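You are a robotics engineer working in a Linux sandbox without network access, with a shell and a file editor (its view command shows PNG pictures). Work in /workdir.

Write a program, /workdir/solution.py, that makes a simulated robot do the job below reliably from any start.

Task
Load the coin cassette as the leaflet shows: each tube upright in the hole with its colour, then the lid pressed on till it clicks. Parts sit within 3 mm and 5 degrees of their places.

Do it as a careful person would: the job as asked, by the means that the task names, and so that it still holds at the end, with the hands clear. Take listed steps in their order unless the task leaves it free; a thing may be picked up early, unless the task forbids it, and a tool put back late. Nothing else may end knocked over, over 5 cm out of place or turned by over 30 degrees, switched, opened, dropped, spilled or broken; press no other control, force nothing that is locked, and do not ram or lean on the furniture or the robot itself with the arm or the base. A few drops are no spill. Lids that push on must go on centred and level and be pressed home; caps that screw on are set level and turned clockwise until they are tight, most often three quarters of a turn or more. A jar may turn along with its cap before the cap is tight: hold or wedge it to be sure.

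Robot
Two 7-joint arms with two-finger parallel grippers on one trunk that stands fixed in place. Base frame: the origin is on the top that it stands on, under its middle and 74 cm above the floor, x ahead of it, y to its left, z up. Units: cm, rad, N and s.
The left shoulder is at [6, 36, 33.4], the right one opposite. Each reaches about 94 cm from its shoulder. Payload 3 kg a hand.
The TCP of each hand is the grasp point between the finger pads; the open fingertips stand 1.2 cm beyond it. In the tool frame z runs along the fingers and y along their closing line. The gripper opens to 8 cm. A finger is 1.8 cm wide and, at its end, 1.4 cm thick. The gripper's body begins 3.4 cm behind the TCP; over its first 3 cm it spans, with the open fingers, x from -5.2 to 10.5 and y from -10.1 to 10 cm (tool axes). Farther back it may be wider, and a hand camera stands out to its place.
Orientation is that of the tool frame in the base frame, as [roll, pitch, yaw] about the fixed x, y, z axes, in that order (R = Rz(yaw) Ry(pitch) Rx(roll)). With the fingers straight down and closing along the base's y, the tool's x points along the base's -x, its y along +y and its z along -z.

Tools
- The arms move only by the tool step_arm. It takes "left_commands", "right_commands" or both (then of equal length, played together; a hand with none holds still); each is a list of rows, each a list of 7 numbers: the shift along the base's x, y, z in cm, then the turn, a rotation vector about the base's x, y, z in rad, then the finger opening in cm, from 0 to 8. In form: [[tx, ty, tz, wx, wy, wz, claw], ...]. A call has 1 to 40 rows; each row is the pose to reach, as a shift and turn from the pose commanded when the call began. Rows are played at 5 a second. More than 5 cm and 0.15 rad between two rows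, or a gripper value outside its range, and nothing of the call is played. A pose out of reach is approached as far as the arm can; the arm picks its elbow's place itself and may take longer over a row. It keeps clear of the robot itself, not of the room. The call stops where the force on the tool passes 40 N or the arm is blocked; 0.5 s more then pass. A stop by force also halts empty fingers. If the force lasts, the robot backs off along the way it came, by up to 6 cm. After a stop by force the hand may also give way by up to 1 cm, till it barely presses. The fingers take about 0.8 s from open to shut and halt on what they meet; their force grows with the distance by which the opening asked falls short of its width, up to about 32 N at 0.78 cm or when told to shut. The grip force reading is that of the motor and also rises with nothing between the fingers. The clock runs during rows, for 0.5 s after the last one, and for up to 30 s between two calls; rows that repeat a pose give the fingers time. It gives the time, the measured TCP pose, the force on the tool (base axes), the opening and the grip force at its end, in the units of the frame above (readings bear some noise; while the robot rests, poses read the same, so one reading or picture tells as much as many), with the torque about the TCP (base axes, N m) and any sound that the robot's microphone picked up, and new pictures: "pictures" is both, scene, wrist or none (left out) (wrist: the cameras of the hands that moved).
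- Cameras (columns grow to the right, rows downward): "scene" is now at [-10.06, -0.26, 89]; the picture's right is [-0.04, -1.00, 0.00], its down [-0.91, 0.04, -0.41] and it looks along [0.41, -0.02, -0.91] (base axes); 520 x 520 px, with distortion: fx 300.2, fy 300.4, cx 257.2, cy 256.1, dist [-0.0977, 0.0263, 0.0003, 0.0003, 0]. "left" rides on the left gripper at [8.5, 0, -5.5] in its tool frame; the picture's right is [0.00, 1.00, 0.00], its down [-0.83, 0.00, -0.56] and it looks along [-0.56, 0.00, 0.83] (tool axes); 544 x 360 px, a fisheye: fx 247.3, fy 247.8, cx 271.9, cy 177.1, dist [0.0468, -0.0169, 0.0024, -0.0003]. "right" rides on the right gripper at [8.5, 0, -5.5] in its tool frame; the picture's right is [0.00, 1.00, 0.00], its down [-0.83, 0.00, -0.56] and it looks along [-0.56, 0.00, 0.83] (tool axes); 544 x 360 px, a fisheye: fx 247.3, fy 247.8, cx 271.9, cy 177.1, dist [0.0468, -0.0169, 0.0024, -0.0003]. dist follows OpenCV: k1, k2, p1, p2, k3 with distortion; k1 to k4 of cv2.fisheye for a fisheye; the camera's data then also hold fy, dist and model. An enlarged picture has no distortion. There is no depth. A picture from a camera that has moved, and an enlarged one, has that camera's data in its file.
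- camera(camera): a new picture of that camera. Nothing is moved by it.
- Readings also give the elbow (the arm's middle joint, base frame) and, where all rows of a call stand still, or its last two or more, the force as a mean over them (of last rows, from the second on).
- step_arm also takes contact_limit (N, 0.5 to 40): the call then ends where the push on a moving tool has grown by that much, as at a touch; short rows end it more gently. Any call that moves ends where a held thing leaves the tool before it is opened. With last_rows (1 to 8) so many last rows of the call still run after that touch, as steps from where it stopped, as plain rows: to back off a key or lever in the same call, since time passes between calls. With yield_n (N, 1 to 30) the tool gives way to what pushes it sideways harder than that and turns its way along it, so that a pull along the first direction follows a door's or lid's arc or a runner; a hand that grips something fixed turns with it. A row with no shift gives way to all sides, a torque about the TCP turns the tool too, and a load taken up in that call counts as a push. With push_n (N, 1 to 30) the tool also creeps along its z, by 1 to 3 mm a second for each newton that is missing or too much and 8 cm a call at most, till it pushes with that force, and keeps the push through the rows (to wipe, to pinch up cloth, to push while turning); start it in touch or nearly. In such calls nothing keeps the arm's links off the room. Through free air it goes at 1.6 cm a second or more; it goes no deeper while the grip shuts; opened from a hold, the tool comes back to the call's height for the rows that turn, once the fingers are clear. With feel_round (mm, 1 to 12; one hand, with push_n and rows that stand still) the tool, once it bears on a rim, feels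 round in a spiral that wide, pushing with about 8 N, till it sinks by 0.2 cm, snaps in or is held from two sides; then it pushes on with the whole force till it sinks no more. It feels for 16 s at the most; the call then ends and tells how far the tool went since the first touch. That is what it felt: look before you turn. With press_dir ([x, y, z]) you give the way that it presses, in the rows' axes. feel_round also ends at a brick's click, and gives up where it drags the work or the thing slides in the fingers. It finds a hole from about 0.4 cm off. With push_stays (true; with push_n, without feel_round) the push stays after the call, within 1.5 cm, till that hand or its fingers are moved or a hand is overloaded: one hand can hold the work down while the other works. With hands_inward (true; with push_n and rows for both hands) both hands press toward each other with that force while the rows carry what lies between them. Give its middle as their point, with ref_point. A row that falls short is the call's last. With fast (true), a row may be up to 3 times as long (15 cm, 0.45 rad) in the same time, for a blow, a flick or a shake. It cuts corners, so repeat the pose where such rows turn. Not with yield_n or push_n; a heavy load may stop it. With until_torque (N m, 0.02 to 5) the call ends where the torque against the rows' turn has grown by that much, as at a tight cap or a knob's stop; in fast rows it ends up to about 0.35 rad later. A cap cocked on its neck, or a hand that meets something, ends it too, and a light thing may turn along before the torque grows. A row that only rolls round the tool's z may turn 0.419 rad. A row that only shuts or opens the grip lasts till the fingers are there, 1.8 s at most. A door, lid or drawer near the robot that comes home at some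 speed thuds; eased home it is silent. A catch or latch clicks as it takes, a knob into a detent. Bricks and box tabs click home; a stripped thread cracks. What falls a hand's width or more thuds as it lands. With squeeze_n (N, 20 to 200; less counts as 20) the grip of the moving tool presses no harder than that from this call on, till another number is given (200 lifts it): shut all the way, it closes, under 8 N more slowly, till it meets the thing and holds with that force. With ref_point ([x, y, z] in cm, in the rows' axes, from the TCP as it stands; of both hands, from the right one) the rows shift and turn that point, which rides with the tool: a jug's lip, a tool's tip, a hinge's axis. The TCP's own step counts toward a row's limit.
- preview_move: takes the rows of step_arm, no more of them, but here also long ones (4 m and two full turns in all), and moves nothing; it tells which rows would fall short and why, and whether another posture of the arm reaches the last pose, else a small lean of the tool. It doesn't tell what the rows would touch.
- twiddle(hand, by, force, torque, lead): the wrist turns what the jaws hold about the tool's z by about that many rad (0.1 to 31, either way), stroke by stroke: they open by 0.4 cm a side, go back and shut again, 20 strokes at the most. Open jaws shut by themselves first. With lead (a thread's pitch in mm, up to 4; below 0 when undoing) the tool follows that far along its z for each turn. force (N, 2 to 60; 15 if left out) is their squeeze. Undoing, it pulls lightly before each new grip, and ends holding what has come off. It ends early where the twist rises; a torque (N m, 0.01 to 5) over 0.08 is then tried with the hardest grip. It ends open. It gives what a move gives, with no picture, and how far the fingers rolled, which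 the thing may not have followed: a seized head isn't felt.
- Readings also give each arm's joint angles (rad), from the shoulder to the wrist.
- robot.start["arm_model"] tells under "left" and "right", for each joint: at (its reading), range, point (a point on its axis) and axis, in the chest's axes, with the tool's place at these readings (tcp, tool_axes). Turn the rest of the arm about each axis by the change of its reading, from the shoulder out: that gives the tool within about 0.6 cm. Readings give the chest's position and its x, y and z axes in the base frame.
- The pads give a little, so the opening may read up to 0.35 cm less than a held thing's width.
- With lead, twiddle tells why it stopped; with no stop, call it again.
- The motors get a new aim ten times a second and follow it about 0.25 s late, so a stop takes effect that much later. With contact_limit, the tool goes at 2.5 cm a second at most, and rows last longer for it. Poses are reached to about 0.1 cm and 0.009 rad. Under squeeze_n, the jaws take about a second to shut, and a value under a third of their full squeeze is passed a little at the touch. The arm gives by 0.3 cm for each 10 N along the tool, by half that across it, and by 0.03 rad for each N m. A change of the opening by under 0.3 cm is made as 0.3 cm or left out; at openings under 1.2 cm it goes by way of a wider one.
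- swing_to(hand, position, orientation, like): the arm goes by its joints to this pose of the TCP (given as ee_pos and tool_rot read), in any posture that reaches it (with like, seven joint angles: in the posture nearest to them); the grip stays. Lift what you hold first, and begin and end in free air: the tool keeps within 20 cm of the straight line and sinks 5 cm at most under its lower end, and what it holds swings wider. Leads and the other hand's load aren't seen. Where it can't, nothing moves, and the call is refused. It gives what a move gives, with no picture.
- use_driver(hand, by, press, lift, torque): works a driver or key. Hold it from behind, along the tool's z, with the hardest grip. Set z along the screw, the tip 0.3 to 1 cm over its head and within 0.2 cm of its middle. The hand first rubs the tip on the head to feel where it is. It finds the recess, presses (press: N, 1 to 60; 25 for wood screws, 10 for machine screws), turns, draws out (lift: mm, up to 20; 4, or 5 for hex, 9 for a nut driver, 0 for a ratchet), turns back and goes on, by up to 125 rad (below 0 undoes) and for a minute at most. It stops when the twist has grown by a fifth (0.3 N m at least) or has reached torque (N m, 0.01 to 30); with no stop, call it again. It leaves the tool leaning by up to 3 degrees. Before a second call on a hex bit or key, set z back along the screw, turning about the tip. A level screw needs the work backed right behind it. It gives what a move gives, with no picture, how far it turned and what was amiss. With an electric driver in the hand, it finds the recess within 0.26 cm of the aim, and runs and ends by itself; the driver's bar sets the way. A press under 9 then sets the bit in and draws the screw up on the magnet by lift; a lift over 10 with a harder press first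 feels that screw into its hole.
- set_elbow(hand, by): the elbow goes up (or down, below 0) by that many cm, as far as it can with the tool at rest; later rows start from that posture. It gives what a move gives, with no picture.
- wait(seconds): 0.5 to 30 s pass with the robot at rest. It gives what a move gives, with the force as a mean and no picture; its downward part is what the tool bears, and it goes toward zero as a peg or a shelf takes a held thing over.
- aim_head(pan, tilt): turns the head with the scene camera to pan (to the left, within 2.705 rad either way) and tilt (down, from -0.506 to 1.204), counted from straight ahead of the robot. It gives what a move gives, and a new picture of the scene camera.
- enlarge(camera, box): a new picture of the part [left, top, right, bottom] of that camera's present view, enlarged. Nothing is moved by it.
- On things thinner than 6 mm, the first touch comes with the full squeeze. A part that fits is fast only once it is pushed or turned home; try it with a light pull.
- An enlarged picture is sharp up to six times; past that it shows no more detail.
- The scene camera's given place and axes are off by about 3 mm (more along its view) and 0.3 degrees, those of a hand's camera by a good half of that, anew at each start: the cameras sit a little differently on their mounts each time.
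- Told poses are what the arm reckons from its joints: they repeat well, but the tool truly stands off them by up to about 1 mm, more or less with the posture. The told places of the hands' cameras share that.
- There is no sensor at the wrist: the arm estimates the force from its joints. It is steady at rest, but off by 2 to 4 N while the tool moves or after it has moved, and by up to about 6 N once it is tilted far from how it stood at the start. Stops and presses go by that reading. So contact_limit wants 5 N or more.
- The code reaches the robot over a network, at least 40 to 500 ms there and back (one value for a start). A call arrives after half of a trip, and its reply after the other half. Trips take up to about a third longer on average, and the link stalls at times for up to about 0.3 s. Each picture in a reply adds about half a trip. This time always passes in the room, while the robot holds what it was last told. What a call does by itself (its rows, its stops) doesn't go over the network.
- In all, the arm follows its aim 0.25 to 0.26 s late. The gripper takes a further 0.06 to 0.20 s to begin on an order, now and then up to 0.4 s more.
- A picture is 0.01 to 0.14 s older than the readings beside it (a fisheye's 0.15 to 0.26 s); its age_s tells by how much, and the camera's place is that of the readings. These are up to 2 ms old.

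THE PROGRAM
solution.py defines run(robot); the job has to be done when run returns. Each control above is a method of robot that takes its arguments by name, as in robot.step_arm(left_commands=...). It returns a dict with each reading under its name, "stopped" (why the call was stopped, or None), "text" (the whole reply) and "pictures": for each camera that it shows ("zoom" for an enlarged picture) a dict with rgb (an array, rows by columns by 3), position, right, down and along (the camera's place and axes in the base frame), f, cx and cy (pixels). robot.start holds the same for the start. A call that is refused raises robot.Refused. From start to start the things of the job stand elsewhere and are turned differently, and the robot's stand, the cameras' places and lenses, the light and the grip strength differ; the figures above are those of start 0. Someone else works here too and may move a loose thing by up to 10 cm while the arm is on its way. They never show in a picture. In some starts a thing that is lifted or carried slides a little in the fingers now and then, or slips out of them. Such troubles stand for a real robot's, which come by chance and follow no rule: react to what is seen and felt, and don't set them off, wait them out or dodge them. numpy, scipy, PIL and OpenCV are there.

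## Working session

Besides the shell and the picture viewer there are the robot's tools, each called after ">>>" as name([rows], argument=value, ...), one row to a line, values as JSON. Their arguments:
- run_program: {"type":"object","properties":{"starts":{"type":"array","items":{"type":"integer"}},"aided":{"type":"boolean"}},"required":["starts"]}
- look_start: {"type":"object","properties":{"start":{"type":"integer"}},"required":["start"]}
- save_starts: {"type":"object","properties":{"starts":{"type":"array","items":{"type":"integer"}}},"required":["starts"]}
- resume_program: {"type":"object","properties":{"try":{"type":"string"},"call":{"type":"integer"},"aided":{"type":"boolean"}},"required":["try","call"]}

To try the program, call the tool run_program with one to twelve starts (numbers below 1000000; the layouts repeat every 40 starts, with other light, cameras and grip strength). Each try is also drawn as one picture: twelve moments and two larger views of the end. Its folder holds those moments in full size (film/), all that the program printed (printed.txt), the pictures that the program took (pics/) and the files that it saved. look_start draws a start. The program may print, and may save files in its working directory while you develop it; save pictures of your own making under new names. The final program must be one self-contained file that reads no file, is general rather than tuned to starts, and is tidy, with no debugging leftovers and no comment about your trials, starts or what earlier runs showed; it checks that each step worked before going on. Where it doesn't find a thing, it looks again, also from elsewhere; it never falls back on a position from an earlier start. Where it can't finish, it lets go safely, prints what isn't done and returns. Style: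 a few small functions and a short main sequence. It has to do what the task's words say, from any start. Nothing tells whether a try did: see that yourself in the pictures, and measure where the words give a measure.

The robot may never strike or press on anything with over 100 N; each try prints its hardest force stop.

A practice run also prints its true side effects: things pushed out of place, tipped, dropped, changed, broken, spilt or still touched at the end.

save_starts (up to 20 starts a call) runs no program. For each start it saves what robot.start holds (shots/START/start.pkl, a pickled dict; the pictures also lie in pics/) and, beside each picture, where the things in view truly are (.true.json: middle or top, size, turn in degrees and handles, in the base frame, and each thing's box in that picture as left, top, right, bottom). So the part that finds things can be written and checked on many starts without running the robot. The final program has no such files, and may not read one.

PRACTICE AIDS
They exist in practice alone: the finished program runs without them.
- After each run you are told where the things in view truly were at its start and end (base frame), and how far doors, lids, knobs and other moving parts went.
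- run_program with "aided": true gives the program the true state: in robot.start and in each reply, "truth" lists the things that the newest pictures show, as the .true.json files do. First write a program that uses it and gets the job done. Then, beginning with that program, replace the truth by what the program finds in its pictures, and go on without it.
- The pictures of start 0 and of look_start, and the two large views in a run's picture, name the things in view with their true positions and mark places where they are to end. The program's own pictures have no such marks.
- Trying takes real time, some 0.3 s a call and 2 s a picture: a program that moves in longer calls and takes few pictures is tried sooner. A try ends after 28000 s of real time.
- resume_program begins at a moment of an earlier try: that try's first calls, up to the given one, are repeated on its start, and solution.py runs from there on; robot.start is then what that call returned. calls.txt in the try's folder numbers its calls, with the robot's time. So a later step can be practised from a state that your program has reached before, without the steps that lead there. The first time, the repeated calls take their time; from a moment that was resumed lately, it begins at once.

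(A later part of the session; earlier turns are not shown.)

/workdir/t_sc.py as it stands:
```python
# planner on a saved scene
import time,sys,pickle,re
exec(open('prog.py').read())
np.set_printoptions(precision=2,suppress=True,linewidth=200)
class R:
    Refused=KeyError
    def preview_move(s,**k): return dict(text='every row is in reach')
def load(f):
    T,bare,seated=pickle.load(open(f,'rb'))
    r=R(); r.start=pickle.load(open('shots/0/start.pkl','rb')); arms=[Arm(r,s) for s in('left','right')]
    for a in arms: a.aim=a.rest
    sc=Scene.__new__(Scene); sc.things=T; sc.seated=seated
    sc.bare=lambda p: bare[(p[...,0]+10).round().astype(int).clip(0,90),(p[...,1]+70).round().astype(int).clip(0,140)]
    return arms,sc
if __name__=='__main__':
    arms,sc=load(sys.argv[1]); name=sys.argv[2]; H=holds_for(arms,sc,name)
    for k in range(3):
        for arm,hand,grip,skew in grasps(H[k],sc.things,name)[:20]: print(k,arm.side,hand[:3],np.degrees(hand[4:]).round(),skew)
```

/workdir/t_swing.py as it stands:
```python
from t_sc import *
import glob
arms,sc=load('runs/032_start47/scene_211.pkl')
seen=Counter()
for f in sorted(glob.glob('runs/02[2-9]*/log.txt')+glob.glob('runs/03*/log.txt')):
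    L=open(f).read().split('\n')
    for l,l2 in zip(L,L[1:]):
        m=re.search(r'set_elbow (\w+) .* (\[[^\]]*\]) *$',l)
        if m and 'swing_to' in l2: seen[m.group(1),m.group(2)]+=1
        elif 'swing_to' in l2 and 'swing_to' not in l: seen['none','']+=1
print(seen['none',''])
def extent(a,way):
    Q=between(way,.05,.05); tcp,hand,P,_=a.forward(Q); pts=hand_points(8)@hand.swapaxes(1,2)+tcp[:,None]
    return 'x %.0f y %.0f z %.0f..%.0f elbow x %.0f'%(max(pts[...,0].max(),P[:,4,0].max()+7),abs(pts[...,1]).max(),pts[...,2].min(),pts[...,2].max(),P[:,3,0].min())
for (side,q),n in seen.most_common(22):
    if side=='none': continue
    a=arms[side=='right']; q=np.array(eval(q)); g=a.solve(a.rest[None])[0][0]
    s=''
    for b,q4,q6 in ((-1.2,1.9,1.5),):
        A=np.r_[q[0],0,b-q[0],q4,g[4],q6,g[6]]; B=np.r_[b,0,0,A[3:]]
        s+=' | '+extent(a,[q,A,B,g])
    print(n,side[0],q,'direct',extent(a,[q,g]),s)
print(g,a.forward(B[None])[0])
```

```bash
cd /workdir && cat src/e_plan.py; cat src/z_dbg.py; cat build.sh; cat lg.sh
```

```text
# ---------------------------------------------------------------- planning

LOOK_HEIGHT = 14                                # of the TCP over a thing, before it is grasped
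LEVELS = np.array([8, 12, 15, 18, 23, 32, 41])  # at which the TCP may travel
HUBS = grid((22, 32, 44), (-40, -24, -8, 8, 24, 40))        # by way of which it may travel
Move = namedtuple('Move', 'name kind arm grip skew there onward end')
SEAT, STAND, LAY, DRAG = range(4)              # the kinds of move, the most direct first


def opening_for(name, skew=0.):
    return min((width_of(name) + 1.8 * abs(np.sin(skew))) / np.cos(skew) + 2.4, 8)


def grips_for(name):
    """Ways to hold a thing, by the kind of move: to seat it, to stand it elsewhere, to lay it anew."""
    def ways(degrees, spots):
        grips = pose_at(pitch=np.radians(np.repeat(degrees, len(spots))))
        grips[:, :3] = -(axes_of(grips) @ np.tile(spots, (len(degrees), 1))[..., None])[..., 0]
        return grips

    if name == 'lid':
        along = grid((0, -4, 4, -8, 8), 0, .65)
        return [ways([0], along[:1]), ways([0, -15, 15, 30], along), ways([-45, -30, 45], along)]
    return [ways([0, -15, 15, -25, 25, -35, 35], grid(0, 0, (3.05, 3.6))),
            ways([-55, -48, -40, -30, -15, 0, 15, 30, 40, 48, 55, 65, 75], [(0, 0, 2.75), (-.5, 0, 3.5), (.5, 0, 3.5)]),
            ways([-140, -130, -120, -105, -90, -75, -65, 90, 105, 120, 130, 140], grid(0, 0, (0, -2, 2, -3.8, 3.8)))]


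def off_the_table(hands):
    """The same poses, raised where the fingertips would touch the table."""
    lowest = .3 + 1.2 * np.cos(hands[..., 4]) + .9 * abs(np.sin(hands[..., 4]))
    return hands + pose_at(z=np.maximum(lowest - hands[..., 2], 0))


def over(hands):
    return hands + pose_at(z=np.maximum(LOOK_HEIGHT - hands[..., 2], 5.5))


def in_the_way(arm, things, name=None):
    """All that the arm has to keep off while it deals with the named thing."""
    return {**without(things, name), 'shoulder': pose_at(*arm.shoulder[:2] * (1, -1))}


def joint_room(arm, obstacles, hands):
    """How far the joints are from a limit at each hand pose: below 0 if out of reach or the forearm would touch."""
    _, room, forearm = arm.solve(hands)
    return np.where(gap(without(obstacles, *ROBOT), forearm).min(1) > 6.5, room, -1)


def awkwardness(arm, obstacles, hands, opening, least_gap=.6):
    """A cost for each hand pose, infinite where it is out of reach or would touch something."""
    cost, room = np.full(len(hands), np.inf), joint_room(arm, obstacles, hands)
    fit = (room > .04) & (abs(hands[:, 4]) < 1.35)
    if fit.any():
        points = to_base(hands[fit], hand_points(opening))
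        cost[fit] = 5 * (.35 - room[fit]).clip(0) + abs(hands[fit, 4]) + .3 * CHANCE.random(fit.sum())
        cost[fit] += .3 * (28 - np.linalg.norm(hands[fit, :2] - arm.shoulder[:2] * (1, -1), axis=1)).clip(0)
        for pad, price in ((least_gap, np.inf), (1.4, 2), (3, 1)):
            cost[fit] += np.where(gap(obstacles, points, pad).min(1) < 0, price, 0)
    return cost


def grasps(holds, things, name):
    """The ways to take a thing, given the grips for each arm, easiest first: (arm, hand pose, grip, skew).

    Fingers that come down skew on a lying tube turn it into line as they shut.
    """
    pose, found = things[name], []
    if is_standing(name, pose):
        turned = pose * (1, 1, 1, 0, 0, 0) + pose_at(yaw=(np.arange(36) + CHANCE.random()) * np.pi / 18)
    else:
        turned = np.array([pose, pose * (1, 1, 1, -1, -1, 1) + pose_at(yaw=np.pi)])
    for arm, skew in product(holds, (0, -.3, .3, -.6, .6, -.85, .85) if name in TUBES and len(turned) == 2 else [0]):
        poses = np.repeat(turned, len(holds[arm]), 0)
        hands = off_the_table(hand_for(poses, np.tile(holds[arm], (len(turned), 1))))
        grips, hands = grip_of(hands, poses), arm.unwound(hands + pose_at(yaw=skew))
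        obstacles, opening = in_the_way(arm, things, name), opening_for(name, skew)
        off_middle = np.linalg.norm(grips[:, :3], axis=1)
        cost = awkwardness(arm, obstacles, hands, opening) + 3 * abs(skew) + .2 * off_middle + 2.5 * (off_middle > 3.3)
        cost += .02 * np.linalg.norm(hands[:, :2] - arm.shoulder[:2], axis=1)
        for k in np.flatnonzero((cost < np.inf) & (arm.solve(over(hands))[1] > .02)):
            if gap({name: pose}, to_base(hands[k], hand_points(opening))).min() > .15 + .4 * abs(skew) and (
                    not skew or gap(obstacles, to_base(thing_in(hands[k], grips[k]), hull(name))).min() > -.7):
                found.append((cost[k], arm, hands[k], grips[k], skew))
    return [way[1:] for way in sorted(found, key=lambda way: way[0])]


def release_pose(name, frame, grip):
    """Where a thing is let go: a slanted hand keeps over the other tubes and lets its own sink the rest of the way."""
    return seat_of(name, frame) + 2.5 * abs(grip[4]) * UP


def ways_to_seat(arm, scene, name, grip):
    """Ways to the seat, easiest first: (the thing's pose there, the hand's pose beside it for a look)."""
    frame, obstacles = scene.things['frame'], in_the_way(arm, scene.things, name)
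    turn, side, second = grid((0, np.pi), (-1, 1), (0, 1)).T
    aside, rise = (13.5 - 3.5 * second, 5.5) if name == 'lid' else (7, 5.5 + 7.5 * second)
    seats = arm.unwound(release_pose(name, frame, grip) + pose_at(yaw=turn))
    hands = hand_for(seats, grip)
    besides = hands + pose_at(*np.outer(axes_of(frame)[:2, 1], side * aside), rise)
    cost = awkwardness(arm, obstacles, besides, opening_for(name)) + side + 2.5 * second
    cost += awkwardness(arm, without(obstacles, 'base 1', 'base 2', 'shoulder'), hands, opening_for(name), .4)
    cost[gap(obstacles, to_base(thing_in(besides, grip), hull(name)), 1.5).min(1) < 1] = np.inf
    return [(seats[k], besides[k]) for k in np.argsort(cost) if cost[k] < np.inf]


def ways_to_spot(arm, scene, name, grip, near):
    """Ways to set a thing down on the bare mat, easiest first: (its pose there, the hand's pose over it)."""
    obstacles = in_the_way(arm, scene.things, name)
    pitch = 0 if -1.05 < wrapped(grip[4]) < 1.4 else np.pi / 2 * np.sign(wrapped(grip[4]))
    height = .8 if name == 'lid' else TUBES[name] if pitch else HALF
    spots = arm.unwound(grid(np.arange(18, 56, 3), np.arange(-45, 46, 3), height, 0, pitch, np.arange(12) * np.pi / 6))
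    spots = spots[np.hypot(spots[:, 0] - arm.shoulder[0], abs(spots[:, 1]) - abs(arm.shoulder[1])) > 31]
    outline = to_base(spots, hull(name)[::3])
    room = gap(without(obstacles, 'table'), outline * (1, 1, 0) + (0, 0, .5)).min(1)
    cost = sum(.05 * np.linalg.norm(spots[:, :2] - end[:2], axis=1) for end in (near, scene.things['frame']))
    cost += abs(spots[:, 5] - near[5]) / 3 - .7 * room.clip(0, 10)
    cost -= 6 * scene.bare(spots[:, None, :3] + circle(0, 0, 0, 13, 12)[:, :3]).mean(1)
    cost[(room < 2.5) | ~scene.bare(outline).all(1)] = np.inf
    best = np.argsort(cost)[:900]
    hands = hand_for(spots[best], grip)
    cost = cost[best] + awkwardness(arm, obstacles, off_the_table(hands), opening_for(name))
    return [(spots[best[k]], hands[k] + 6 * UP) for k in np.argsort(cost) if cost[k] < np.inf]


def clear_routes(arm, obstacles, points, start, goal, lowest):
    """Ways up, across and down to the goal on which the hand's points stay clear, low and short ones first."""
    def clear(poses, pad):
        swept = to_base(poses, points)
        return np.minimum(gap(obstacles, swept, pad), gap(obstacles, swept - (0, 0, 2), pad)).min(1) > 0

    def tops(pose, pad):
        """The pose raised to each level, or else to the nearest level that will do."""
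        poses = pose + pose_at(z=(LEVELS.clip(lowest) - pose[2]).clip(0))
        fit = np.flatnonzero((np.minimum.accumulate(joint_room(arm, obstacles, poses)) > .01) & clear(poses, pad))
        return {level: tuple(poses[fit[abs(fit - level).argmin()]]) for level in range(len(LEVELS)) if len(fit)}.values()

    def length(way):
        return np.linalg.norm(np.diff([start, *way, goal], axis=0)[:, :3] * (1, 1, 2), axis=1).sum() + 8 * len(way)

    for pad in (1.4, .5):
        ways = [list(ends) for ends in np.array(sorted(set(zip(tops(start, pad), tops(goal, pad)))))]
        ways += [[a, np.r_[hub, max(a[2], b[2]), (a + b)[3:] / 2], b] for a, b in ways for hub in HUBS]
        for way in sorted(ways, key=length):
            if all(clear(between(way, step, step / 13), pad).all() for step in (12, 2)) \
                    and joint_room(arm, obstacles, between(way, 4, .25)).min() > .01:
                yield way + [goal]


def route(arm, obstacles, points, goal, lowest=0, before=(), after=()):
    """The corners of a clear way to the goal that the arm can follow between those before and after, or None.

    A slanted hand may also begin by drawing back along its fingers.
    """
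    start = [arm.aim, *before][-1]
    back = start + pose_at(*np.outer(axes_of(start)[:, 2], (2, 5)))
    may_back = abs(start[4]) > .5 and gap(without(obstacles, *ROBOT), to_base(back, points)).min() > 0
    for first in [[], [back[1]]][:1 + may_back]:
        for way in islice(clear_routes(arm, obstacles, points, [start, *first][-1], goal, lowest), 0, 13, 4):
            if arm.can_follow([*before, *first, *way, *after]):
                return first + way
    return None


def nearer_to_base(arm, hand):
    """The pose a little nearer to the nearer arm's base, so that it is in reach with room to spare."""
    return hand + pose_at(*.8 * unit(arm.shoulder[:2] * (1, arm.sign * np.sign(hand[1])) - hand[:2]))


def ways_on(arm, scene, name, grip, ends, before=()):
    """Those of the first ends that the arm can carry the thing to: (the corners of the way, its pose there)."""
    points = np.r_[hand_points(width_of(name)), to_base(grip, hull(name))]
    for end, look in islice(ends, 5):
        hand = nearer_to_base(arm, hand_for(end, grip))
        corners = route(arm, in_the_way(arm, scene.things, name), points, look, 0, before, [hand + 5.5 * UP, hand])
        if corners:
            yield corners, end


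def holds_for(arms, scene, name):
    """For each kind of grasp, the grips that each arm may use. For the seat: the least slanted that get there."""
    grips, seating = grips_for(name), {}
    for arm, grip in product(arms, grips[SEAT]):
        if arm not in seating and any(ways_on(arm, scene, name, grip, ways_to_seat(arm, scene, name, grip))):
            seating[arm] = grip[None]
    return [seating, dict.fromkeys(arms, grips[STAND]), dict.fromkeys(arms, grips[LAY])]


def helps(holds, scene, name, spot, kind):
    """Whether a thing at this spot can be taken further by a more direct kind of move."""
    return any(any(carries(holds, scene.having(name, spot), name, better, 3)) for better in range(kind))


def carries(holds, scene, name, kind, tries=24):
    """The moves of this kind that carry a thing nearer to its seat."""
    found = grasps(holds[kind], scene.things, name)
    for arm, hand, grip, skew in (found[:6] + found[6::3])[:tries]:
        there = route(arm, in_the_way(arm, scene.things), hand_points(opening_for(name, skew)), over(hand), 18, (), [hand])
        if there:
            ends = ways_to_seat(arm, scene, name, grip) if kind == SEAT else (
                way for way in ways_to_spot(arm, scene, name, grip, hand)[:120:4] if helps(holds, scene, name, way[0], kind))
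            for onward, end in islice(ways_on(arm, scene, name, grip, ends, there + [hand]), 2):
                yield Move(name, kind, arm, grip, skew, there, onward, end)


def presses(name, pose):
    """Hand poses that put the shut fingertips just over the top of a lying thing."""
    tops = to_base(pose, grid((-11, -6, 0, 6, 11), (-1.2, 1.2), 0) if name == 'lid' else grid(0, 0, np.linspace(-4.2, 4.2, 5)))
    hands = grid(0, 0, .4 + TUBES.get(name, .8), 0, np.arange(-1, .8, .25), np.arange(24) * np.pi / 12)
    tips = (axes_of(hands) @ pose_at(.9 * np.sign(hands[:, 4]), 0, -1.2)[:, :3, None])[..., 0]
    hands = (hands + pose_at(*(tops[:, None] - tips).transpose(2, 0, 1))).reshape(-1, 6)
    return hands[gap({name: pose}, to_base(hands, hand_points(0))).min(1) > 0]


def strokes(arm, scene, name):
    """The straight ways in which the arm can drag a thing over the mat: (room gained, shift, hand poses)."""
    def room(shift):
        return gap(without(obstacles, 'table'), outline + shift[:3] + (0, 0, 4)).clip(0, 12).mean()

    pose, obstacles = scene.things[name], {**in_the_way(arm, scene.things, name), 'margin': pose_at()}
    outline, starts = to_base(pose, hull(name)), arm.unwound(presses(name, pose))
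    first = awkwardness(arm, obstacles, starts, 0)
    for heading in pose[5] + np.arange(0, 6.2, np.pi / 6 if name == 'lid' else np.pi):
        way, best = pose_at(np.cos(heading), np.sin(heading)), np.argsort(first)[:300]
        hands, cost = starts[best], first[best]
        for shift in np.outer(np.arange(2.5, 21, 2.5), way):
            cost = np.maximum(cost, awkwardness(arm, obstacles, hands + shift, 0))
            hands, cost = hands[cost < np.inf], cost[cost < np.inf]
            if not len(hands) or gap(without(obstacles, 'table'), outline + shift[:3]).min() < -.8:
                break
            x, y = (pose + shift)[:2]
            if x > 12 and (abs(y) < 36 or scene.bare((pose + shift + 15 * way)[None, None, :3]).all()):
                yield room(shift) - room(0 * shift), shift, hands[np.argsort(cost)[:15:5]]


def drags(holds, scene, name):
    """The moves that drag a lying thing to where it can be grasped, then those that only make it freer."""
    found = [(*stroke, arm) for arm in holds[LAY] for stroke in strokes(arm, scene, name)]
    for must_help, (gain, shift, hands, arm) in product((True, False), sorted(found, key=lambda way: -way[0])[:24]):
        end = laid_flat(name, scene.things[name] + shift)
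        if helps(holds, scene, name, end, DRAG) if must_help else gain > .5:
            for hand in hands:
                onward = [hand, hand + shift, over(hand + shift)]
                there = route(arm, in_the_way(arm, scene.things), hand_points(0), over(hand), 18, (), onward)
                if there:
                    yield Move(name, DRAG, arm, grip_of(hand, scene.things[name]), 0, there, onward, end)


def drawback(move):
    """How much higher than usual a move lifts the thing, and how slanted it seats it."""
    return max(0, *(corner[2] - 20 for corner in move.onward)) + 30 * abs(move.grip[4]) * (move.kind == SEAT)


def best_move(arms, scene, name, kinds):
    """Of the easiest moves for a thing, the one with the least drawback, or None."""
    holds, best = holds_for(arms, scene, name), None
    for kind in kinds if holds[SEAT] else ():
        for move in islice(drags(holds, scene, name) if kind == DRAG else carries(holds, scene, name, kind), 20):
            best = min(best or move, move, key=drawback)
            if drawback(best) < .1:
                break
        if best:
            break
    return best


def plan(arms, scene, wanted):
    """The next move for the wanted thing, or else for one that is in its way."""
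    def distance(name):
        return np.linalg.norm((scene.things[name] - places)[:, :2], axis=1).min()

    if wanted not in scene.things:
        raise Retry(f'{wanted}: not to be seen')
    places, cleared = np.array([scene.things[wanted], seat_of(wanted, scene.things['frame'])]), scene
    near = [name for name in without(SEATS, wanted, *scene.seated) if name in scene.things and distance(name) < 22]
    move = best_move(arms, scene, wanted, (SEAT, STAND, LAY))
    for name in sorted(near, key=distance):
        cleared = cleared.having(name, -100 * UP)
        if not move and best_move(arms, cleared, wanted, (SEAT, STAND, LAY)):
            move = best_move(arms, scene, name, (STAND, LAY))
    if not move and not is_standing(wanted, scene.things[wanted]):
        move = best_move(arms, scene, wanted, [DRAG])
    if not move:
        raise Retry(f'{wanted}: no way to reach it')
    return move


# ---- development hooks
import time as _t, pickle as _pk
np.set_printoptions(precision=2, suppress=True, linewidth=200)
_LOG = open('log.txt', 'w'); _N = [0]; _T0 = _t.time()
def _log(*a):
    print(f'[{_N[0]} {_t.time()-_T0:.0f}s]', *a, file=_LOG, flush=True)
class _Spy:
    def __init__(s, r): s._r = r; s.start = r.start; s.Refused = r.Refused
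    def __getattr__(s, n):
        def f(**k):
            _N[0] += 1
            r = getattr(s._r, n)(**k)
            if n == 'step_arm':
                h = 'left' if 'left_commands' in k else 'right'
                o = {a: b for a, b in k.items() if 'commands' not in a}
                if o or r['stopped'] or r.get('heard'):
                    _log('  step', h, o, r[h + '_ee_pos'], 'F', r[h + '_force'], 'w', r[h + '_width'], (r['stopped'] or '')[:90], r.get('heard') or '')
            for l in (r.get('text') or '').split('\n'):
                if 'leant' in l or 'touch' in l and n != 'preview_move': _log('  LEANT', n, l[:150])
            if n in ('set_elbow', 'swing_to'): _log('  ' + n, k['hand'], round(k.get('by', 0), 1), r[k['hand'] + '_elbow'], np.round(r[k['hand'] + '_joint angles'], 1).tolist(), (r['stopped'] or '')[:90])
            if n == 'preview_move' and 'every row is in reach' not in r['text']: _log('  preview', r['text'][:160])
            return r
        return f
_fit = fit_edges; _Q = []
def fit_edges(*a):
    r = _fit(*a); _Q.append(r); return r
_measure = measure
def measure(view, name, guesses, doubt, slack, others):
    del _Q[:]; p = guess = guesses[0]
    try:
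        p = _measure(view, name, guesses, doubt, slack, others); return p
    finally:
        b = max(_Q[2::3], key=lambda f: f[1])
        _log('  fit', name, guess.round(3).tolist(), '->', b[0].round(3).tolist(), 'q', [round(float(f[1]), 2) for f in _Q[2::3]], 'col %.2f' % likeness([view], name, b[0][None])[0])
        _pk.dump((view.picture, view.eye, view.axes, name, guess, doubt, slack, others, b[0]), open(f'fit_{_N[0]:03d}_{name}.pkl', 'wb'))
_keep = Scene.keep
def keep(s, name, pose, score, least):
    s.__dict__.setdefault('txt', []).append(f'{name} {score:.2f} ({pose[0]:.1f},{pose[1]:.1f},{pose[2]:.1f} p{np.degrees(pose[4]):.0f} y{np.degrees(pose[5]):.0f})'); _keep(s, name, pose, score, least)
Scene.keep = keep
_sinit = Scene.__init__
def sinit(s, *a):
    _sinit(s, *a); _log('SURVEY', len(s.views), '; '.join(s.txt), s.seated, 'wall', s.things.get('wall', [0])[0]); _pk.dump([v.picture for v in s.views], open(f'views_{_N[0]:03d}.pkl', 'wb'))
    _pk.dump((s.things, s.bare(grid(np.arange(-10, 80.1, 1), np.arange(-70, 70.1, 1))[None])[0].reshape(91, 141), s.seated), open(f'scene_{_N[0]:03d}.pkl', 'wb'))
Scene.__init__ = sinit
_plan = plan
def plan(arms, scene, name):
    p = _plan(arms, scene, name); _log('PLAN', p.name, p.arm.side, 'there', *p.there, 'grip', p.grip, 'top %.0f' % max(c[2] for c in p.onward), 'SEAT STAND LAY DRAG'.split()[p.kind], p.end[[0, 1, 5]] if p.kind else ''); _log('  carry', *p.onward); return p
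_vote = coin_vote
def coin_vote(*a):
    v = _vote(*a); _log('  vote', a[1], round(v, 2)); return v
_ri = Retry.__init__
def _rinit(s, *a): _ri(s, *a); _log('RETRY', *a)
Retry.__init__ = _rinit
_run = run
def _spy(robot):
    s = _Spy(robot)
    if 'arm_model' not in s.start or len(s.start.get('pictures') or {}) < 3:
        st = dict(s.start)
        if 'arm_model' not in st: st = {**_pk.load(open('/workdir/shots/0/start.pkl', 'rb')), **st}
        st['pictures'] = {c: robot.camera(camera=c)['pictures'][c] for c in ('left', 'right', 'scene')}
        s.start = st
    return s
def run(robot): _run(_spy(robot)); _log('END')
#!/bin/sh
cat src/a_*.py src/b_*.py src/c_*.py src/d_*.py src/e_*.py src/f_*.py > prog.py
if [ "$1" = clean ]; then cp prog.py solution.py; else cat prog.py src/z_dbg.py $1 > solution.py; fi
python -c "import ast;ast.parse(open('solution.py').read())" && wc -l prog.py
#!/bin/sh
# short view of logs: repeated lines are folded
for d in "$@"; do echo "== $d"; grep -v -e '  carry' -e "  set_elbow" -e 'SURVEY' -e '  vote' $d/log.txt | grep -v "contact_limit': [0-9]*}.*  $" | grep -v "contact_limit': 6}" | sed -E 's/ hand would fall short: row [0-9, ]*\(row [0-9]*: the arm / /; s/; (another|no clear).*//; s/stopped in row [0-9]* \([a-z]* hand\)://; s/; the commanded.*//; s/ [0-9]+s\]/]/; s/ +/ /g' | awk '/ fit/{ n=split($0,a,"col "); split($0,b," q \\["); if (a[2]+0>0.4 && b[2]+0>0.55) next } /PLAN/{ sub(/there.*grip/,"grip") } / preview/{k=$3 $4 $5 $6 $7 $8; if (k==last){c++; next} last=k} !/ preview/{last=""} {if(c){print "   +" c " more"; c=0} print}' | cut -c1-${W:-150}; done
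```

```bash
cd /workdir && export OMP_NUM_THREADS=1 && sed -i 's/for b,q4,q6 in .*/for b,q4,q6 in ((g[0],1.9,g[5]),(g[0],2,g[5]),(g[0],1.9,1.2)):/' t_swing.py && timeout 300 python t_swing.py; grep -B3 -A3 swing_to runs/03[2-6]*/log.txt | grep -v -e SURVEY -e PLAN -e carry | cut -c1-170 | head -60
```

```text
4
28 l [-2.9  0.9  2.3  2.3 -0.5  1.6 -1.9] direct x 50 y 80 z 16..71 elbow x -13  | x 49 y 89 z 37..71 elbow x -12 | x 48 y 88 z 32..71 elbow x -12 | x 50 y 92 z 38..71 elbow x -12
25 r [-2.9  0.9  2.3  2.3 -0.5  1.6 -1.9] direct x 50 y 80 z 16..71 elbow x -13  | x 49 y 89 z 37..71 elbow x -12 | x 48 y 88 z 32..71 elbow x -12 | x 50 y 92 z 38..71 elbow x -12
25 r [-2.8  0.9  2.2  2.3 -0.5  1.6 -1.9] direct x 50 y 80 z 16..71 elbow x -11  | x 49 y 89 z 36..71 elbow x -11 | x 48 y 88 z 32..71 elbow x -11 | x 50 y 92 z 37..71 elbow x -11
22 l [-2.8  0.9  2.2  2.3 -0.5  1.6 -1.9] direct x 50 y 80 z 16..71 elbow x -11  | x 49 y 89 z 36..71 elbow x -11 | x 48 y 88 z 32..71 elbow x -11 | x 50 y 92 z 37..71 elbow x -11
22 r [-2.8  0.9  2.3  2.3 -0.5  1.6 -1.9] direct x 52 y 79 z 16..71 elbow x -11  | x 49 y 89 z 36..71 elbow x -11 | x 48 y 88 z 32..71 elbow x -11 | x 50 y 92 z 37..71 elbow x -11
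8 l [-2.8  0.9  2.3  2.3 -0.5  1.6 -1.9] direct x 52 y 79 z 16..71 elbow x -11  | x 49 y 89 z 36..71 elbow x -11 | x 48 y 88 z 32..71 elbow x -11 | x 50 y 92 z 37..71 elbow x -11
1 l [ 0.   0.3  0.8  3.  -0.4  0.   1.5] direct x 55 y 78 z 2..71 elbow x 2  | x 63 y 89 z 2..71 elbow x 2 | x 61 y 88 z 2..71 elbow x 2 | x 64 y 92 z 2..71 elbow x 2
1 l [-2.4  0.2  2.   1.9 -0.4  1.8 -3.5] direct x 61 y 78 z 31..71 elbow x 2  | x 60 y 89 z 36..71 elbow x 2 | x 60 y 88 z 32..71 elbow x 2 | x 60 y 92 z 37..71 elbow x 2
1 l [-2.2  0.7  2.7  2.4 -0.4  1.6 -3.5] direct x 62 y 78 z 17..71 elbow x 1  | x 61 y 89 z 31..71 elbow x 1 | x 61 y 88 z 29..71 elbow x 1 | x 62 y 92 z 31..71 elbow x 1
1 l [-1.1 -0.3  2.5  2.3  0.3  0.7 -2. ] direct x 62 y 78 z 12..71 elbow x 2  | x 69 y 89 z 13..71 elbow x 2 | x 68 y 88 z 13..71 elbow x 2 | x 71 y 92 z 13..71 elbow x 2
1 l [-1.6  0.2  1.5  2.  -1.   2.1 -2.4] direct x 67 y 78 z 30..71 elbow x 2  | x 67 y 89 z 31..71 elbow x 2 | x 67 y 88 z 29..71 elbow x 2 | x 67 y 92 z 31..71 elbow x 2
[-0.94 -0.47  0.    2.3   0.09  1.44 -2.53] [[40.69 81.15 40.13]]
runs/032_start44/log.txt-[31 103s]   fit purple [0.0, 0.0, -3.05, 0.0, 0.0, 0.0] -> [-0.001, 0.175, -2.731, -0.001, 0.007, 0.0] q [0.76, 0.76, 0.76, 0.59] col 0.84
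runs/032_start44/log.txt-[35 112s]   step right {'contact_limit': 8} [33.3, 0.43, 9.66] F [-0.6, -1.0, -1.8] w 2.88  
runs/032_start44/log.txt-[42 119s]   set_elbow right 20 [-12.6, -48.1, 57.3] [-2.9, 0.9, 2.3, 2.3, -0.5, 1.6, -1.9] 
runs/032_start44/log.txt:[43 121s]   swing_to right 0 [4.21, -29.32, 65.3] [-1.4, -0.5, -0.1, 2.3, 0.1, 1.4, -2.5] 
runs/032_start44/log.txt:[44 122s]   swing_to right 0 [1.2, -30.71, 65.3] [-0.9, -0.5, -0.0, 2.3, 0.1, 1.4, -2.5] 
runs/032_start44/log.txt-[48 163s]   vote yellow 0.31
runs/032_start44/log.txt-[48 163s]   vote yellow 0.32
runs/032_start44/log.txt-[48 163s]   vote yellow 0.42
--
runs/032_start44/log.txt-[162 477s]   fit green [0.0, 0.0, -3.05, 0.0, 0.0, 0.0] -> [0.024, 0.147, -2.671, -0.009, 0.0, 0.0] q [0.76, 0.76, 0.67, 0.58] col 0.90
runs/032_start44/log.txt-[166 486s]   step right {'contact_limit': 8} [32.68, -7.14, 9.66] F [0.1, -0.2, -2.5] w 2.77  
runs/032_start44/log.txt-[173 493s]   set_elbow right 20 [-12.9, -48.41, 57.0] [-2.8, 0.9, 2.3, 2.3, -0.5, 1.6, -1.9] 
runs/032_start44/log.txt:[174 496s]   swing_to right 0 [4.0, -29.29, 65.3] [-1.4, -0.5, -0.1, 2.3, 0.1, 1.4, -2.5] 
runs/032_start44/log.txt:[175 497s]   swing_to right 0 [1.18, -30.69, 65.29] [-0.9, -0.5, -0.0, 2.3, 0.1, 1.4, -2.5] 
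--
runs/032_start44/log.txt-[293 832s]   fit red [0.0, 0.0, -3.05, 0.0, 0.0, 0.0] -> [-0.231, 0.028, -3.062, -0.001, 0.015, 0.0] q [0.75, 0.75, 0.75, 0.6] col 0.81
runs/032_start44/log.txt-[297 841s]   step left {'contact_limit': 8} [31.49, -18.37, 9.72] F [0.4, -1.3, -2.6] w 2.46  
runs/032_start44/log.txt-[304 850s]   set_elbow left 20 [-12.88, 48.21, 57.1] [-2.9, 0.9, 2.3, 2.3, -0.5, 1.6, -1.9] 
runs/032_start44/log.txt:[305 852s]   swing_to left 0 [4.2, 29.29, 65.28] [-1.4, -0.5, -0.1, 2.3, 0.1, 1.4, -2.5] 
runs/032_start44/log.txt:[306 853s]   swing_to left 0 [1.19, 30.69, 65.27] [-0.9, -0.5, -0.0, 2.3, 0.1, 1.4, -2.5] 
--
runs/032_start47/log.txt-[87 206s]   fit purple [0.0, 0.0, -3.05, 0.0, 0.0, 0.0] -> [-0.175, 0.029, -3.379, -0.003, -0.016, 0.0] q [0.67, 0.67, 0.67, 0.52] col 0.92
runs/032_start47/log.txt-[91 213s]   step left {'contact_limit': 8} [33.48, -18.97, 9.82] F [-2.4, -1.0, -1.6] w 2.9  
runs/032_start47/log.txt-[98 220s]   set_elbow left 17.1 [-12.8, 48.09, 57.22] [-2.9, 0.9, 2.3, 2.3, -0.5, 1.6, -1.9] 
runs/032_start47/log.txt:[99 223s]   swing_to left 0 [4.27, 29.31, 65.3] [-1.4, -0.5, -0.0, 2.3, 0.1, 1.4, -2.5] 
runs/032_start47/log.txt:[100 223s]   swing_to left 0 [1.2, 30.69, 65.27] [-0.9, -0.5, -0.0, 2.3, 0.1, 1.4, -2.5] 
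--
runs/032_start47/log.txt-[128 294s]   fit yellow [0.0, 0.0, -3.05, 0.0, 0.0, 0.0] -> [-0.19, 0.029, -3.422, -0.001, -0.024, 0.0] q [0.71, 0.71, 0.71, 0.56] col 0.90
runs/032_start47/log.txt-[132 301s]   step left {'contact_limit': 8} [29.45, -18.57, 9.73] F [0.4, -0.9, -1.3] w 2.68  
runs/032_start47/log.txt-[139 308s]   set_elbow left 20 [-12.81, 48.61, 56.89] [-2.8, 0.9, 2.2, 2.3, -0.5, 1.6, -1.9] 
runs/032_start47/log.txt:[140 311s]   swing_to left 0 [4.09, 29.31, 65.29] [-1.4, -0.5, -0.1, 2.3, 0.1, 1.4, -2.5] 
runs/032_start47/log.txt:[141 312s]   swing_to left 0 [1.2, 30.71, 65.29] [-0.9, -0.5, -0.0, 2.3, 0.1, 1.4, -2.5] 
--
runs/032_start47/log.txt-[188 436s]   step left {} [34.24, -2.06, 18.02] F [1.0, -0.8, 0.7] w 0.0 stopped in row 10 (left hand): the held thing left the tool; the command
runs/032_start47/log.txt-[188 436s] RETRY stopped in row 10 (left hand): the held thing left the tool; the commanded pose is now the measured one
runs/032_start47/log.txt-[194 441s]   set_elbow left 20 [-12.8, 48.4, 57.1] [-2.8, 0.9, 2.2, 2.3, -0.5, 1.6, -1.9] 
runs/032_start47/log.txt:[195 444s]   swing_to left 0 [4.2, 29.22, 65.3] [-1.4, -0.5, -0.1, 2.3, 0.1, 1.4, -2.5] 
runs/032_start47/log.txt:[196 445s]   swing_to left 0 [1.11, 30.59, 65.21] [-0.9, -0.5, -0.0, 2.3, 0.1, 1.4, -2.5] 
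runs/032_start47/log.txt-[211 514s]   vote green 0.55
runs/032_start47/log.txt-[211 514s]   vote green 0.57
runs/032_start47/log.txt-[211 514s]   vote green -0.52
--
runs/032_start47/log.txt-[263 732s]   step left {'contact_limit': 15} [53.25, 19.66, 8.3] F [0.4, -0.6, -1.6] w 2.72  
runs/032_start47/log.txt-[265 735s]   step left {'contact_limit': 6} [53.22, 19.64, 5.11] F [2.2, -0.4, -1.9] w 2.72 stopped in row 3 (left hand): the force on the tool c
runs/032_start47/log.txt-[272 742s]   set_elbow left 15.4 [-12.8, 48.38, 57.03] [-2.8, 0.9, 2.2, 2.3, -0.5, 1.6, -1.9] 
runs/032_start47/log.txt:[273 745s]   swing_to left 0 [4.2, 29.39, 65.3] [-1.4, -0.5, -0.1, 2.3, 0.1, 1.4, -2.5] 
runs/032_start47/log.txt:[274 746s]   swing_to left 0 [1.1, 30.6, 65.19] [-0.9, -0.5, -0.0, 2.3, 0.1, 1.4, -2.5] 
runs/032_start47/log.txt-[278 762s]   vote green -0.61
runs/032_start47/log.txt-[278 762s]   vote green 0.0
runs/032_start47/log.txt-[278 762s]   vote green -0.42
--
runs/032_start47/log.txt-[295 805s]   step right {} [47.74, 32.98, 13.92] F [-0.9, -3.3, 0.6] w 0.0 stopped in row 19 (right hand): the held thing left the tool; the comm
runs/032_start47/log.txt-[295 805s] RETRY stopped in row 19 (right hand): the held thing left the tool; the commanded pose is now the measured one
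runs/032_start47/log.txt-[303 813s]   set_elbow right 20 [-12.8, -48.21, 57.09] [-2.9, 0.9, 2.3, 2.3, -0.5, 1.6, -1.9] 
runs/032_start47/log.txt:[304 816s]   swing_to right 0 [4.09, -29.33, 65.3] [-1.4, -0.5, -0.1, 2.3, 0.1, 1.4, -2.5] 
runs/032_start47/log.txt:[305 817s]   swing_to right 0 [1.2, -30.7, 65.31] [-0.9, -0.5, -0.0, 2.3, 0.1, 1.4, -2.5] 
runs/032_start47/log.txt-[319 861s]   vote green 0.37
runs/032_start47/log.txt-[319 861s]   vote green 0.0
runs/032_start47/log.txt-[319 861s]   vote green 0.37
--
```

```bash
cd /workdir && cat src/b_see.py src/d_scene.py
```

```text
# ---------------------------------------------------------------- seeing

TABLE = grid(np.arange(-4, 76, 1.25), np.arange(-65, 66, 1.25))


class View:
    """A picture with its camera and a map for each colour."""

    def __init__(self, picture):
        self.picture = picture
        self.eye = np.array(picture['position'], float)
        self.axes = np.array([picture[k] for k in ('right', 'down', 'along')], float)
        rgb = cv2.GaussianBlur(picture['rgb'].astype(np.float32), (0, 0), .7) + 1
        hue, saturation, value = cv2.split(cv2.cvtColor(rgb, cv2.COLOR_RGB2HSV))
        mat = (abs(hue - 108) < 35) & (abs(saturation - .24) < .12) & (value > 30)
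        rgb *= (.8, 1, .77) / np.median(rgb[mat], 0) if mat.mean() > .02 else 1 / np.median(rgb)
        self.tint = np.log(rgb) - np.log(rgb).mean(2, keepdims=True)
        hsv = cv2.cvtColor(rgb, cv2.COLOR_RGB2HSV)
        hsv[..., 0] = (hsv[..., 0] + 30) % 360 - 30
        self.maps = {name: cv2.GaussianBlur(
            np.float32(cv2.inRange(hsv, np.float32(c[::2]), np.float32(c[1::2])) > 0), (0, 0), 1)
            for name, c in COLOURS.items()}

    def within(self, pose):
        """The same view, in the axes of this pose."""
        view = copy(self)
        view.eye, view.axes = to_local(pose, self.eye), self.axes @ axes_of(pose)
        return view

    def ignoring(self, parts):
        """The same view without these colours, each within the outline of its points."""
        view = copy(self)
        view.maps = dict(self.maps)
        for name, points in parts.items():
            view.maps[name] = cv2.fillConvexPoly(self.maps[name].copy(), cv2.convexHull(np.int32(self.pixels(points))), 0)
        return view

    def pixels(self, points):
        p = self.picture
        x, y, z = np.moveaxis(np.float32((points - self.eye) @ self.axes.T), -1, 0)
        k1, k2 = np.float32(p['dist'][:2]) if p.get('model') in ('fisheye', 'radial') else (0, 0)
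        off = np.hypot(x, y) + 1e-6
        r = np.arctan2(off, z) if p.get('model') == 'fisheye' else off / np.maximum(z, 1)
        scale = r * (1 + r * r * (k1 + k2 * r * r)) / off
        return np.stack([p['f'] * scale * x + p['cx'], p.get('fy', p['f']) * scale * y + p['cy']], -1)

    def sample(self, image, points):
        """The image's values at an array of rows of points."""
        return cv2.remap(image, np.float32(self.pixels(points)), None, cv2.INTER_LINEAR)

    def colour(self, name, points):
        return self.sample(self.maps[name], points)


def bare(views, points):
    """Whether some view shows the bare mat under each of these rows of points."""
    return np.max([view.colour('mat', points[..., :2] @ np.eye(2, 3)) for view in views], 0) > .6


def likeness(views, name, poses):
    """How much the pictures look like the thing at each pose: up to about 1 for each view."""
    score, axes = np.zeros(len(poses)), axes_of(poses)
    for view in views:
        if name in TUBES:
            side = unit(np.cross(view.eye - poses[:, :3], axes[..., 2]))
            axes = np.stack([side, np.cross(axes[..., 2], side), axes[..., 2]], -1)
        for colour, weight, points in LOOKS[name]:
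            found = view.colour(colour, points.reshape(-1, 3) @ axes.swapaxes(1, 2) + poses[:, None, :3])
            score += weight * found.reshape(len(poses), len(points), -1).max(2).mean(1)
    return score


def climb(score, guess, spread, rounds=10):
    """Cross-entropy search for the best pose near the guess. Gives it and its score."""
    rng, pose, steps = np.random.default_rng(0), guess, np.diag(spread)
    for _ in range(rounds):
        trials = pose + rng.normal(size=(250, len(steps))) @ steps
        strain = (((trials - guess) / (spread + 1e-9)) ** 2).sum(1)
        best = trials[np.argsort(score(trials) - .005 * strain)[-25:]]
        pose, steps = best.mean(0), (best - pose) / 5
    return pose, score(pose[None])[0]


def free_likeness(views, name, taken, poses):
    """The likeness, much lowered where the pose is inside one of the things already found."""
    core = grid((-7, 0, 7), (-2.5, 2.5), 0) if name == 'stand' else grid(0, 0, (-4.2, 0, 4.2) if name in TUBES else 0)
    return likeness(views, name, poses) - 5 * (gap(taken, to_base(poses, core)).min(1) < .7)


def search(views, name, taken, height=0., pitch=0., turns=24, play=0.):
    """The best free pose for a thing at this height and pitch, give or take its play, and its score."""
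    score = partial(free_likeness, views, name, taken)
    colour, _, points = LOOKS[name][0]
    cells = np.c_[TABLE, np.full(len(TABLE), height + points[..., 2].mean())]
    hits = sum(view.colour(colour, cells[None])[0] for view in views)
    if name == 'frame':                         # the tubes may hide its own colour
        hits = 1. - bare(views, TABLE[None])[0]
    seeds = TABLE[hits >= min(.3, np.sort(hits)[-4])][:5000] if turns > 1 else TABLE
    poses = pose_at(*seeds.T[..., None], height, 0, pitch, np.arange(turns) * 2 * np.pi / turns).reshape(-1, 6)
    first = np.concatenate([score(part) for part in np.array_split(poses, len(poses) // 4000 + 1)])
    poses, spread = poses[np.argsort(-first)[:2000]], pose_at(.7, .7, yaw=.08 * (turns > 1)) + play
    by_area = np.sort(np.unique(poses[:, [0, 1, 5]] // (10, 10, np.pi), axis=0, return_index=True)[1])
    return best_of(climb(score, poses[k], spread, 8) for k in {0, 1, 2, *by_area[:6]})


def best_of(found):
    return max(found, key=lambda pose_score: pose_score[1])


def fit_edges(view, name, pose, spread, blur, others):
    """The nearby pose at which the thing's edges lie on the picture's, and the share that do."""
    lines = edges(name, to_local(pose, view.eye))
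    points = to_base(pose, lines[:, :3])
    pixels = view.pixels(points)
    sight = points[:, None] + (view.eye - points)[:, None] * np.linspace(.015, .9, 80)[:, None]
    image = cv2.GaussianBlur(np.sqrt(np.float32(view.picture['rgb'])), (0, 0), blur)
    shown = (gap({**others, name: pose}, sight).min(1) > -.08) & (abs(pixels / image.shape[1::-1] - .5) < .48).all(1)
    if shown.sum() < 30:
        return pose, 0
    along = unit(view.pixels(to_base(pose, lines[:, :3] + .05 * lines[:, 3:])) - pixels)[shown]
    slopes = [cv2.Sobel(image, -1, *order) for order in ((1, 0), (0, 1))]
    steepest = cv2.dilate(np.sqrt((slopes[0] ** 2 + slopes[1] ** 2).sum(2)), np.ones((int(6 * blur),) * 2))
    slopes = [slope / (cv2.GaussianBlur(steepest, (0, 0), blur)[..., None] + .6 / blur) for slope in slopes]

    def score(poses):
        right, down = (view.sample(slope, to_base(poses, lines[shown, :3])) for slope in slopes)
        return np.linalg.norm(right * along[:, 1:] - down * along[:, :1], axis=2).mean(1)

    return climb(score, pose, spread, 16)


def around(pose):
    """The pose and some close by, as guesses."""
    return pose + pose_at(*grid((0, -.4, .4), (0, -.4, .4)).T)


def measure(view, name, guesses, doubt, slack, others):
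    """A thing's pose in a close picture: by colour within doubt, then by edges, also within slack."""
    rough, score = climb(partial(likeness, [view], name), guesses[0], doubt)
    fits = []
    for pose in (rough, *guesses):
        for spread, blur in ((doubt / 2, 4), (doubt / 4 + slack, 2), (doubt / 8 + slack / 2, 1.3)):
            pose, quality = fit_edges(view, name, pose, spread, blur, others)
        fits.append((pose, quality))
    pose, quality = best_of(fits)
    if quality < (.6 if name in TUBES and score < .3 else .45 if name == 'frame' else .38):
        raise Retry(f'{name}: not where it was expected')
    return pose


def enlarged(robot, camera, lens, points):
    """A view, enlarged to hold these points of the lens's view."""
    size = np.array(lens.picture['rgb'].shape[1::-1])
    pixels = lens.pixels(points).clip(0, size)
    half = np.clip(np.ptp(pixels, axis=0).max() / 2 + 12, 45, size.min() / 2)
    middle = np.clip((pixels.min(0) + pixels.max(0)) / 2, half, size - half)
    return View(robot.enlarge(camera=camera, box=np.r_[middle - half, middle + half].tolist())['pictures']['zoom'])


# ---------------------------------------------------------------- the table

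UP = pose_at(z=1)
CHANCE = np.random.default_rng(1)               # so that a second attempt differs from the first
ROBOT = {'pole': pose_at(), 'base 1': pose_at(6, 36), 'base 2': pose_at(6, -36)}
# Name, turns to try and least score. The leaflet shows pictures of the frame, so it claims its place first.
FIXTURES = ('leaflet', 24, .8), ('frame', 36, 1), ('tape', 1, .6), ('stand 1', 24, .8), ('stand 2', 24, .8)


def coin_vote(view, name, pose):
    """Above 0 where a tube's label, which is next to its coin, shows at its z end."""
    r, eye = TUBES[name], to_local(pose, view.eye)
    angles = np.arctan2(eye[1], eye[0]) + np.linspace(-1.25, 1.25, 14)
    bands = [[(r * np.cos(a), r * np.sin(a), z) for a in angles] for z in (-4.6, -4.35, -4.1, -2, 0, 2, 4.1, 4.35, 4.6)]
    tints = view.sample(view.tint, to_base(pose, np.array(bands)))
    own = np.median(tints[3:6], (0, 1))
    coloured = (tints @ own / (own @ own + .01)).clip(0, 1).mean(1)
    return coloured[:3].mean() - coloured[6:].mean()


class Scene:
    """The poses of the things that a set of views shows. Those named as loaded were felt to go home."""

    def __init__(self, views, loaded, thorough):
        self.views, self.loaded, self.thorough = views, loaded, thorough
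        self.things, self.scores, self.seated, self.bare = {}, {}, [], partial(bare, views)
        for name, turns, least in FIXTURES:
            self.keep(name, *search(views, name.split()[0], self.things, turns=turns), least)
        if 'frame' not in self.things:
            return
        patches = {name: to_base(self.things['frame'], PATCH + (x, 0, 0)) for name, x in HOLES.items()}
        self.plain_views = [view.ignoring(patches) for view in views]
        # The coins make red look partly orange, and orange partly yellow, so red claims its place first.
        for name in [*reversed(TUBES), 'lid']:
            self.keep(name, *self.find(name), .8 if name == 'lid' else .5)
        mat = TABLE[self.bare(TABLE[None])[0]]
        self.things.update(ROBOT, table=pose_at(), wall=pose_at(np.percentile(mat[:, 0], 99) + 1))

    def keep(self, name, pose, score, least):
        if score > least:
            self.things[name], self.scores[name] = pose, score

    def is_plain(self):
        """Whether all that matters was seen clearly."""
        return all(self.scores.get(name, 0) > .85 for name in ('frame', 'leaflet', 'stand 2', *SEATS))

    def having(self, name, pose):
        """The scene as it will be with one thing moved."""
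        scene = copy(self)
        scene.things = {**self.things, name: pose}
        return scene

    def find_at_rest(self, name):
        """The best pose of a thing on the mat or in a hole, and its score."""
        look = self.plain_views, name, self.things
        if name == 'lid':
            return search(*look, .8, 0, 36)
        holes = [hole for thing in HOLES_IN if thing in self.things for hole in to_base(self.things[thing], HOLES_IN[thing])]
        in_hole = partial(free_likeness, self.plain_views, name, without(self.things, *HOLES_IN))
        return best_of([search(*look, HALF, 0, 1), search(*look, TUBES[name], np.pi / 2)]
                       + [climb(in_hole, pose_at(*hole), pose_at(.2, .2), 6) for hole in holes])

    def find_askew(self, name):
        """The best pose of a thing that leans or lies on another, and its score less a handicap."""
        rests = grid((3, 6, 9, 13), (0, .4) if name == 'lid' else (.3, .9, 1.5))
        pose, score = best_of(
            search(self.plain_views, name, self.things, *rest, play=pose_at(z=1, pitch=.15)) for rest in rests)
        return pose, score - .1 * len(self.views)

    def is_seated(self, name, elsewhere):
        """Whether a thing is in its seat, where it is partly hidden, given its best score anywhere."""
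        seen = likeness(self.views, name, seat_of(name, self.things['frame'])[None])[0] / len(self.views)
        elsewhere /= len(self.views)
        if name == 'lid':
            return name in self.loaded and seen > elsewhere - .3
        if name in self.loaded:
            return 'lid' in self.loaded or seen > 0 or elsewhere < .2
        return seen > max(.05, elsewhere - .15)

    def find(self, name):
        """The pose of a tube or the lid, and its score."""
        pose, score = self.find_at_rest(name)
        if self.is_seated(name, score):
            self.seated.append(name)
            return seat_of(name, self.things['frame']), np.inf
        if self.thorough and score < .4 * len(self.views):
            pose, score = best_of([(pose, score), self.find_askew(name)])
        if name in TUBES and abs(pose[4]) > 1 and sum(coin_vote(view, name, pose) for view in self.views) < 0:
            pose = flipped(pose)
        return pose, score


def survey(robot, arms, head, loaded, thorough):
    """Look over the table from the head and the resting hands, and from more places if that leaves a doubt."""
    views = [enlarged(robot, 'scene', head, grid((-2, 62), (-10 * arm.sign, 54 * arm.sign), 0)) for arm in arms]
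    views += [arm.look_at(grid((2, 58), (40 * arm.sign, -5 * arm.sign), 0)) for arm in arms]
    if not thorough and (scene := Scene(views, loaded, False)).is_plain():
        return scene
    for arm in arms:
        for lookout in (pose_at(4, -38 * arm.sign), pose_at(10, -20 * arm.sign, pitch=.5)):
            arm.move(arm.rest + lookout + pose_at(*CHANCE.random(2) * (6, -6 * arm.sign)))
            views.append(View(robot.camera(camera=arm.side)['pictures'][arm.side]))
        arm.move(arm.rest)
    scene = Scene(views, loaded, True)
    if 'frame' not in scene.things:
        raise Retry('frame: not to be seen')
    return scene
```

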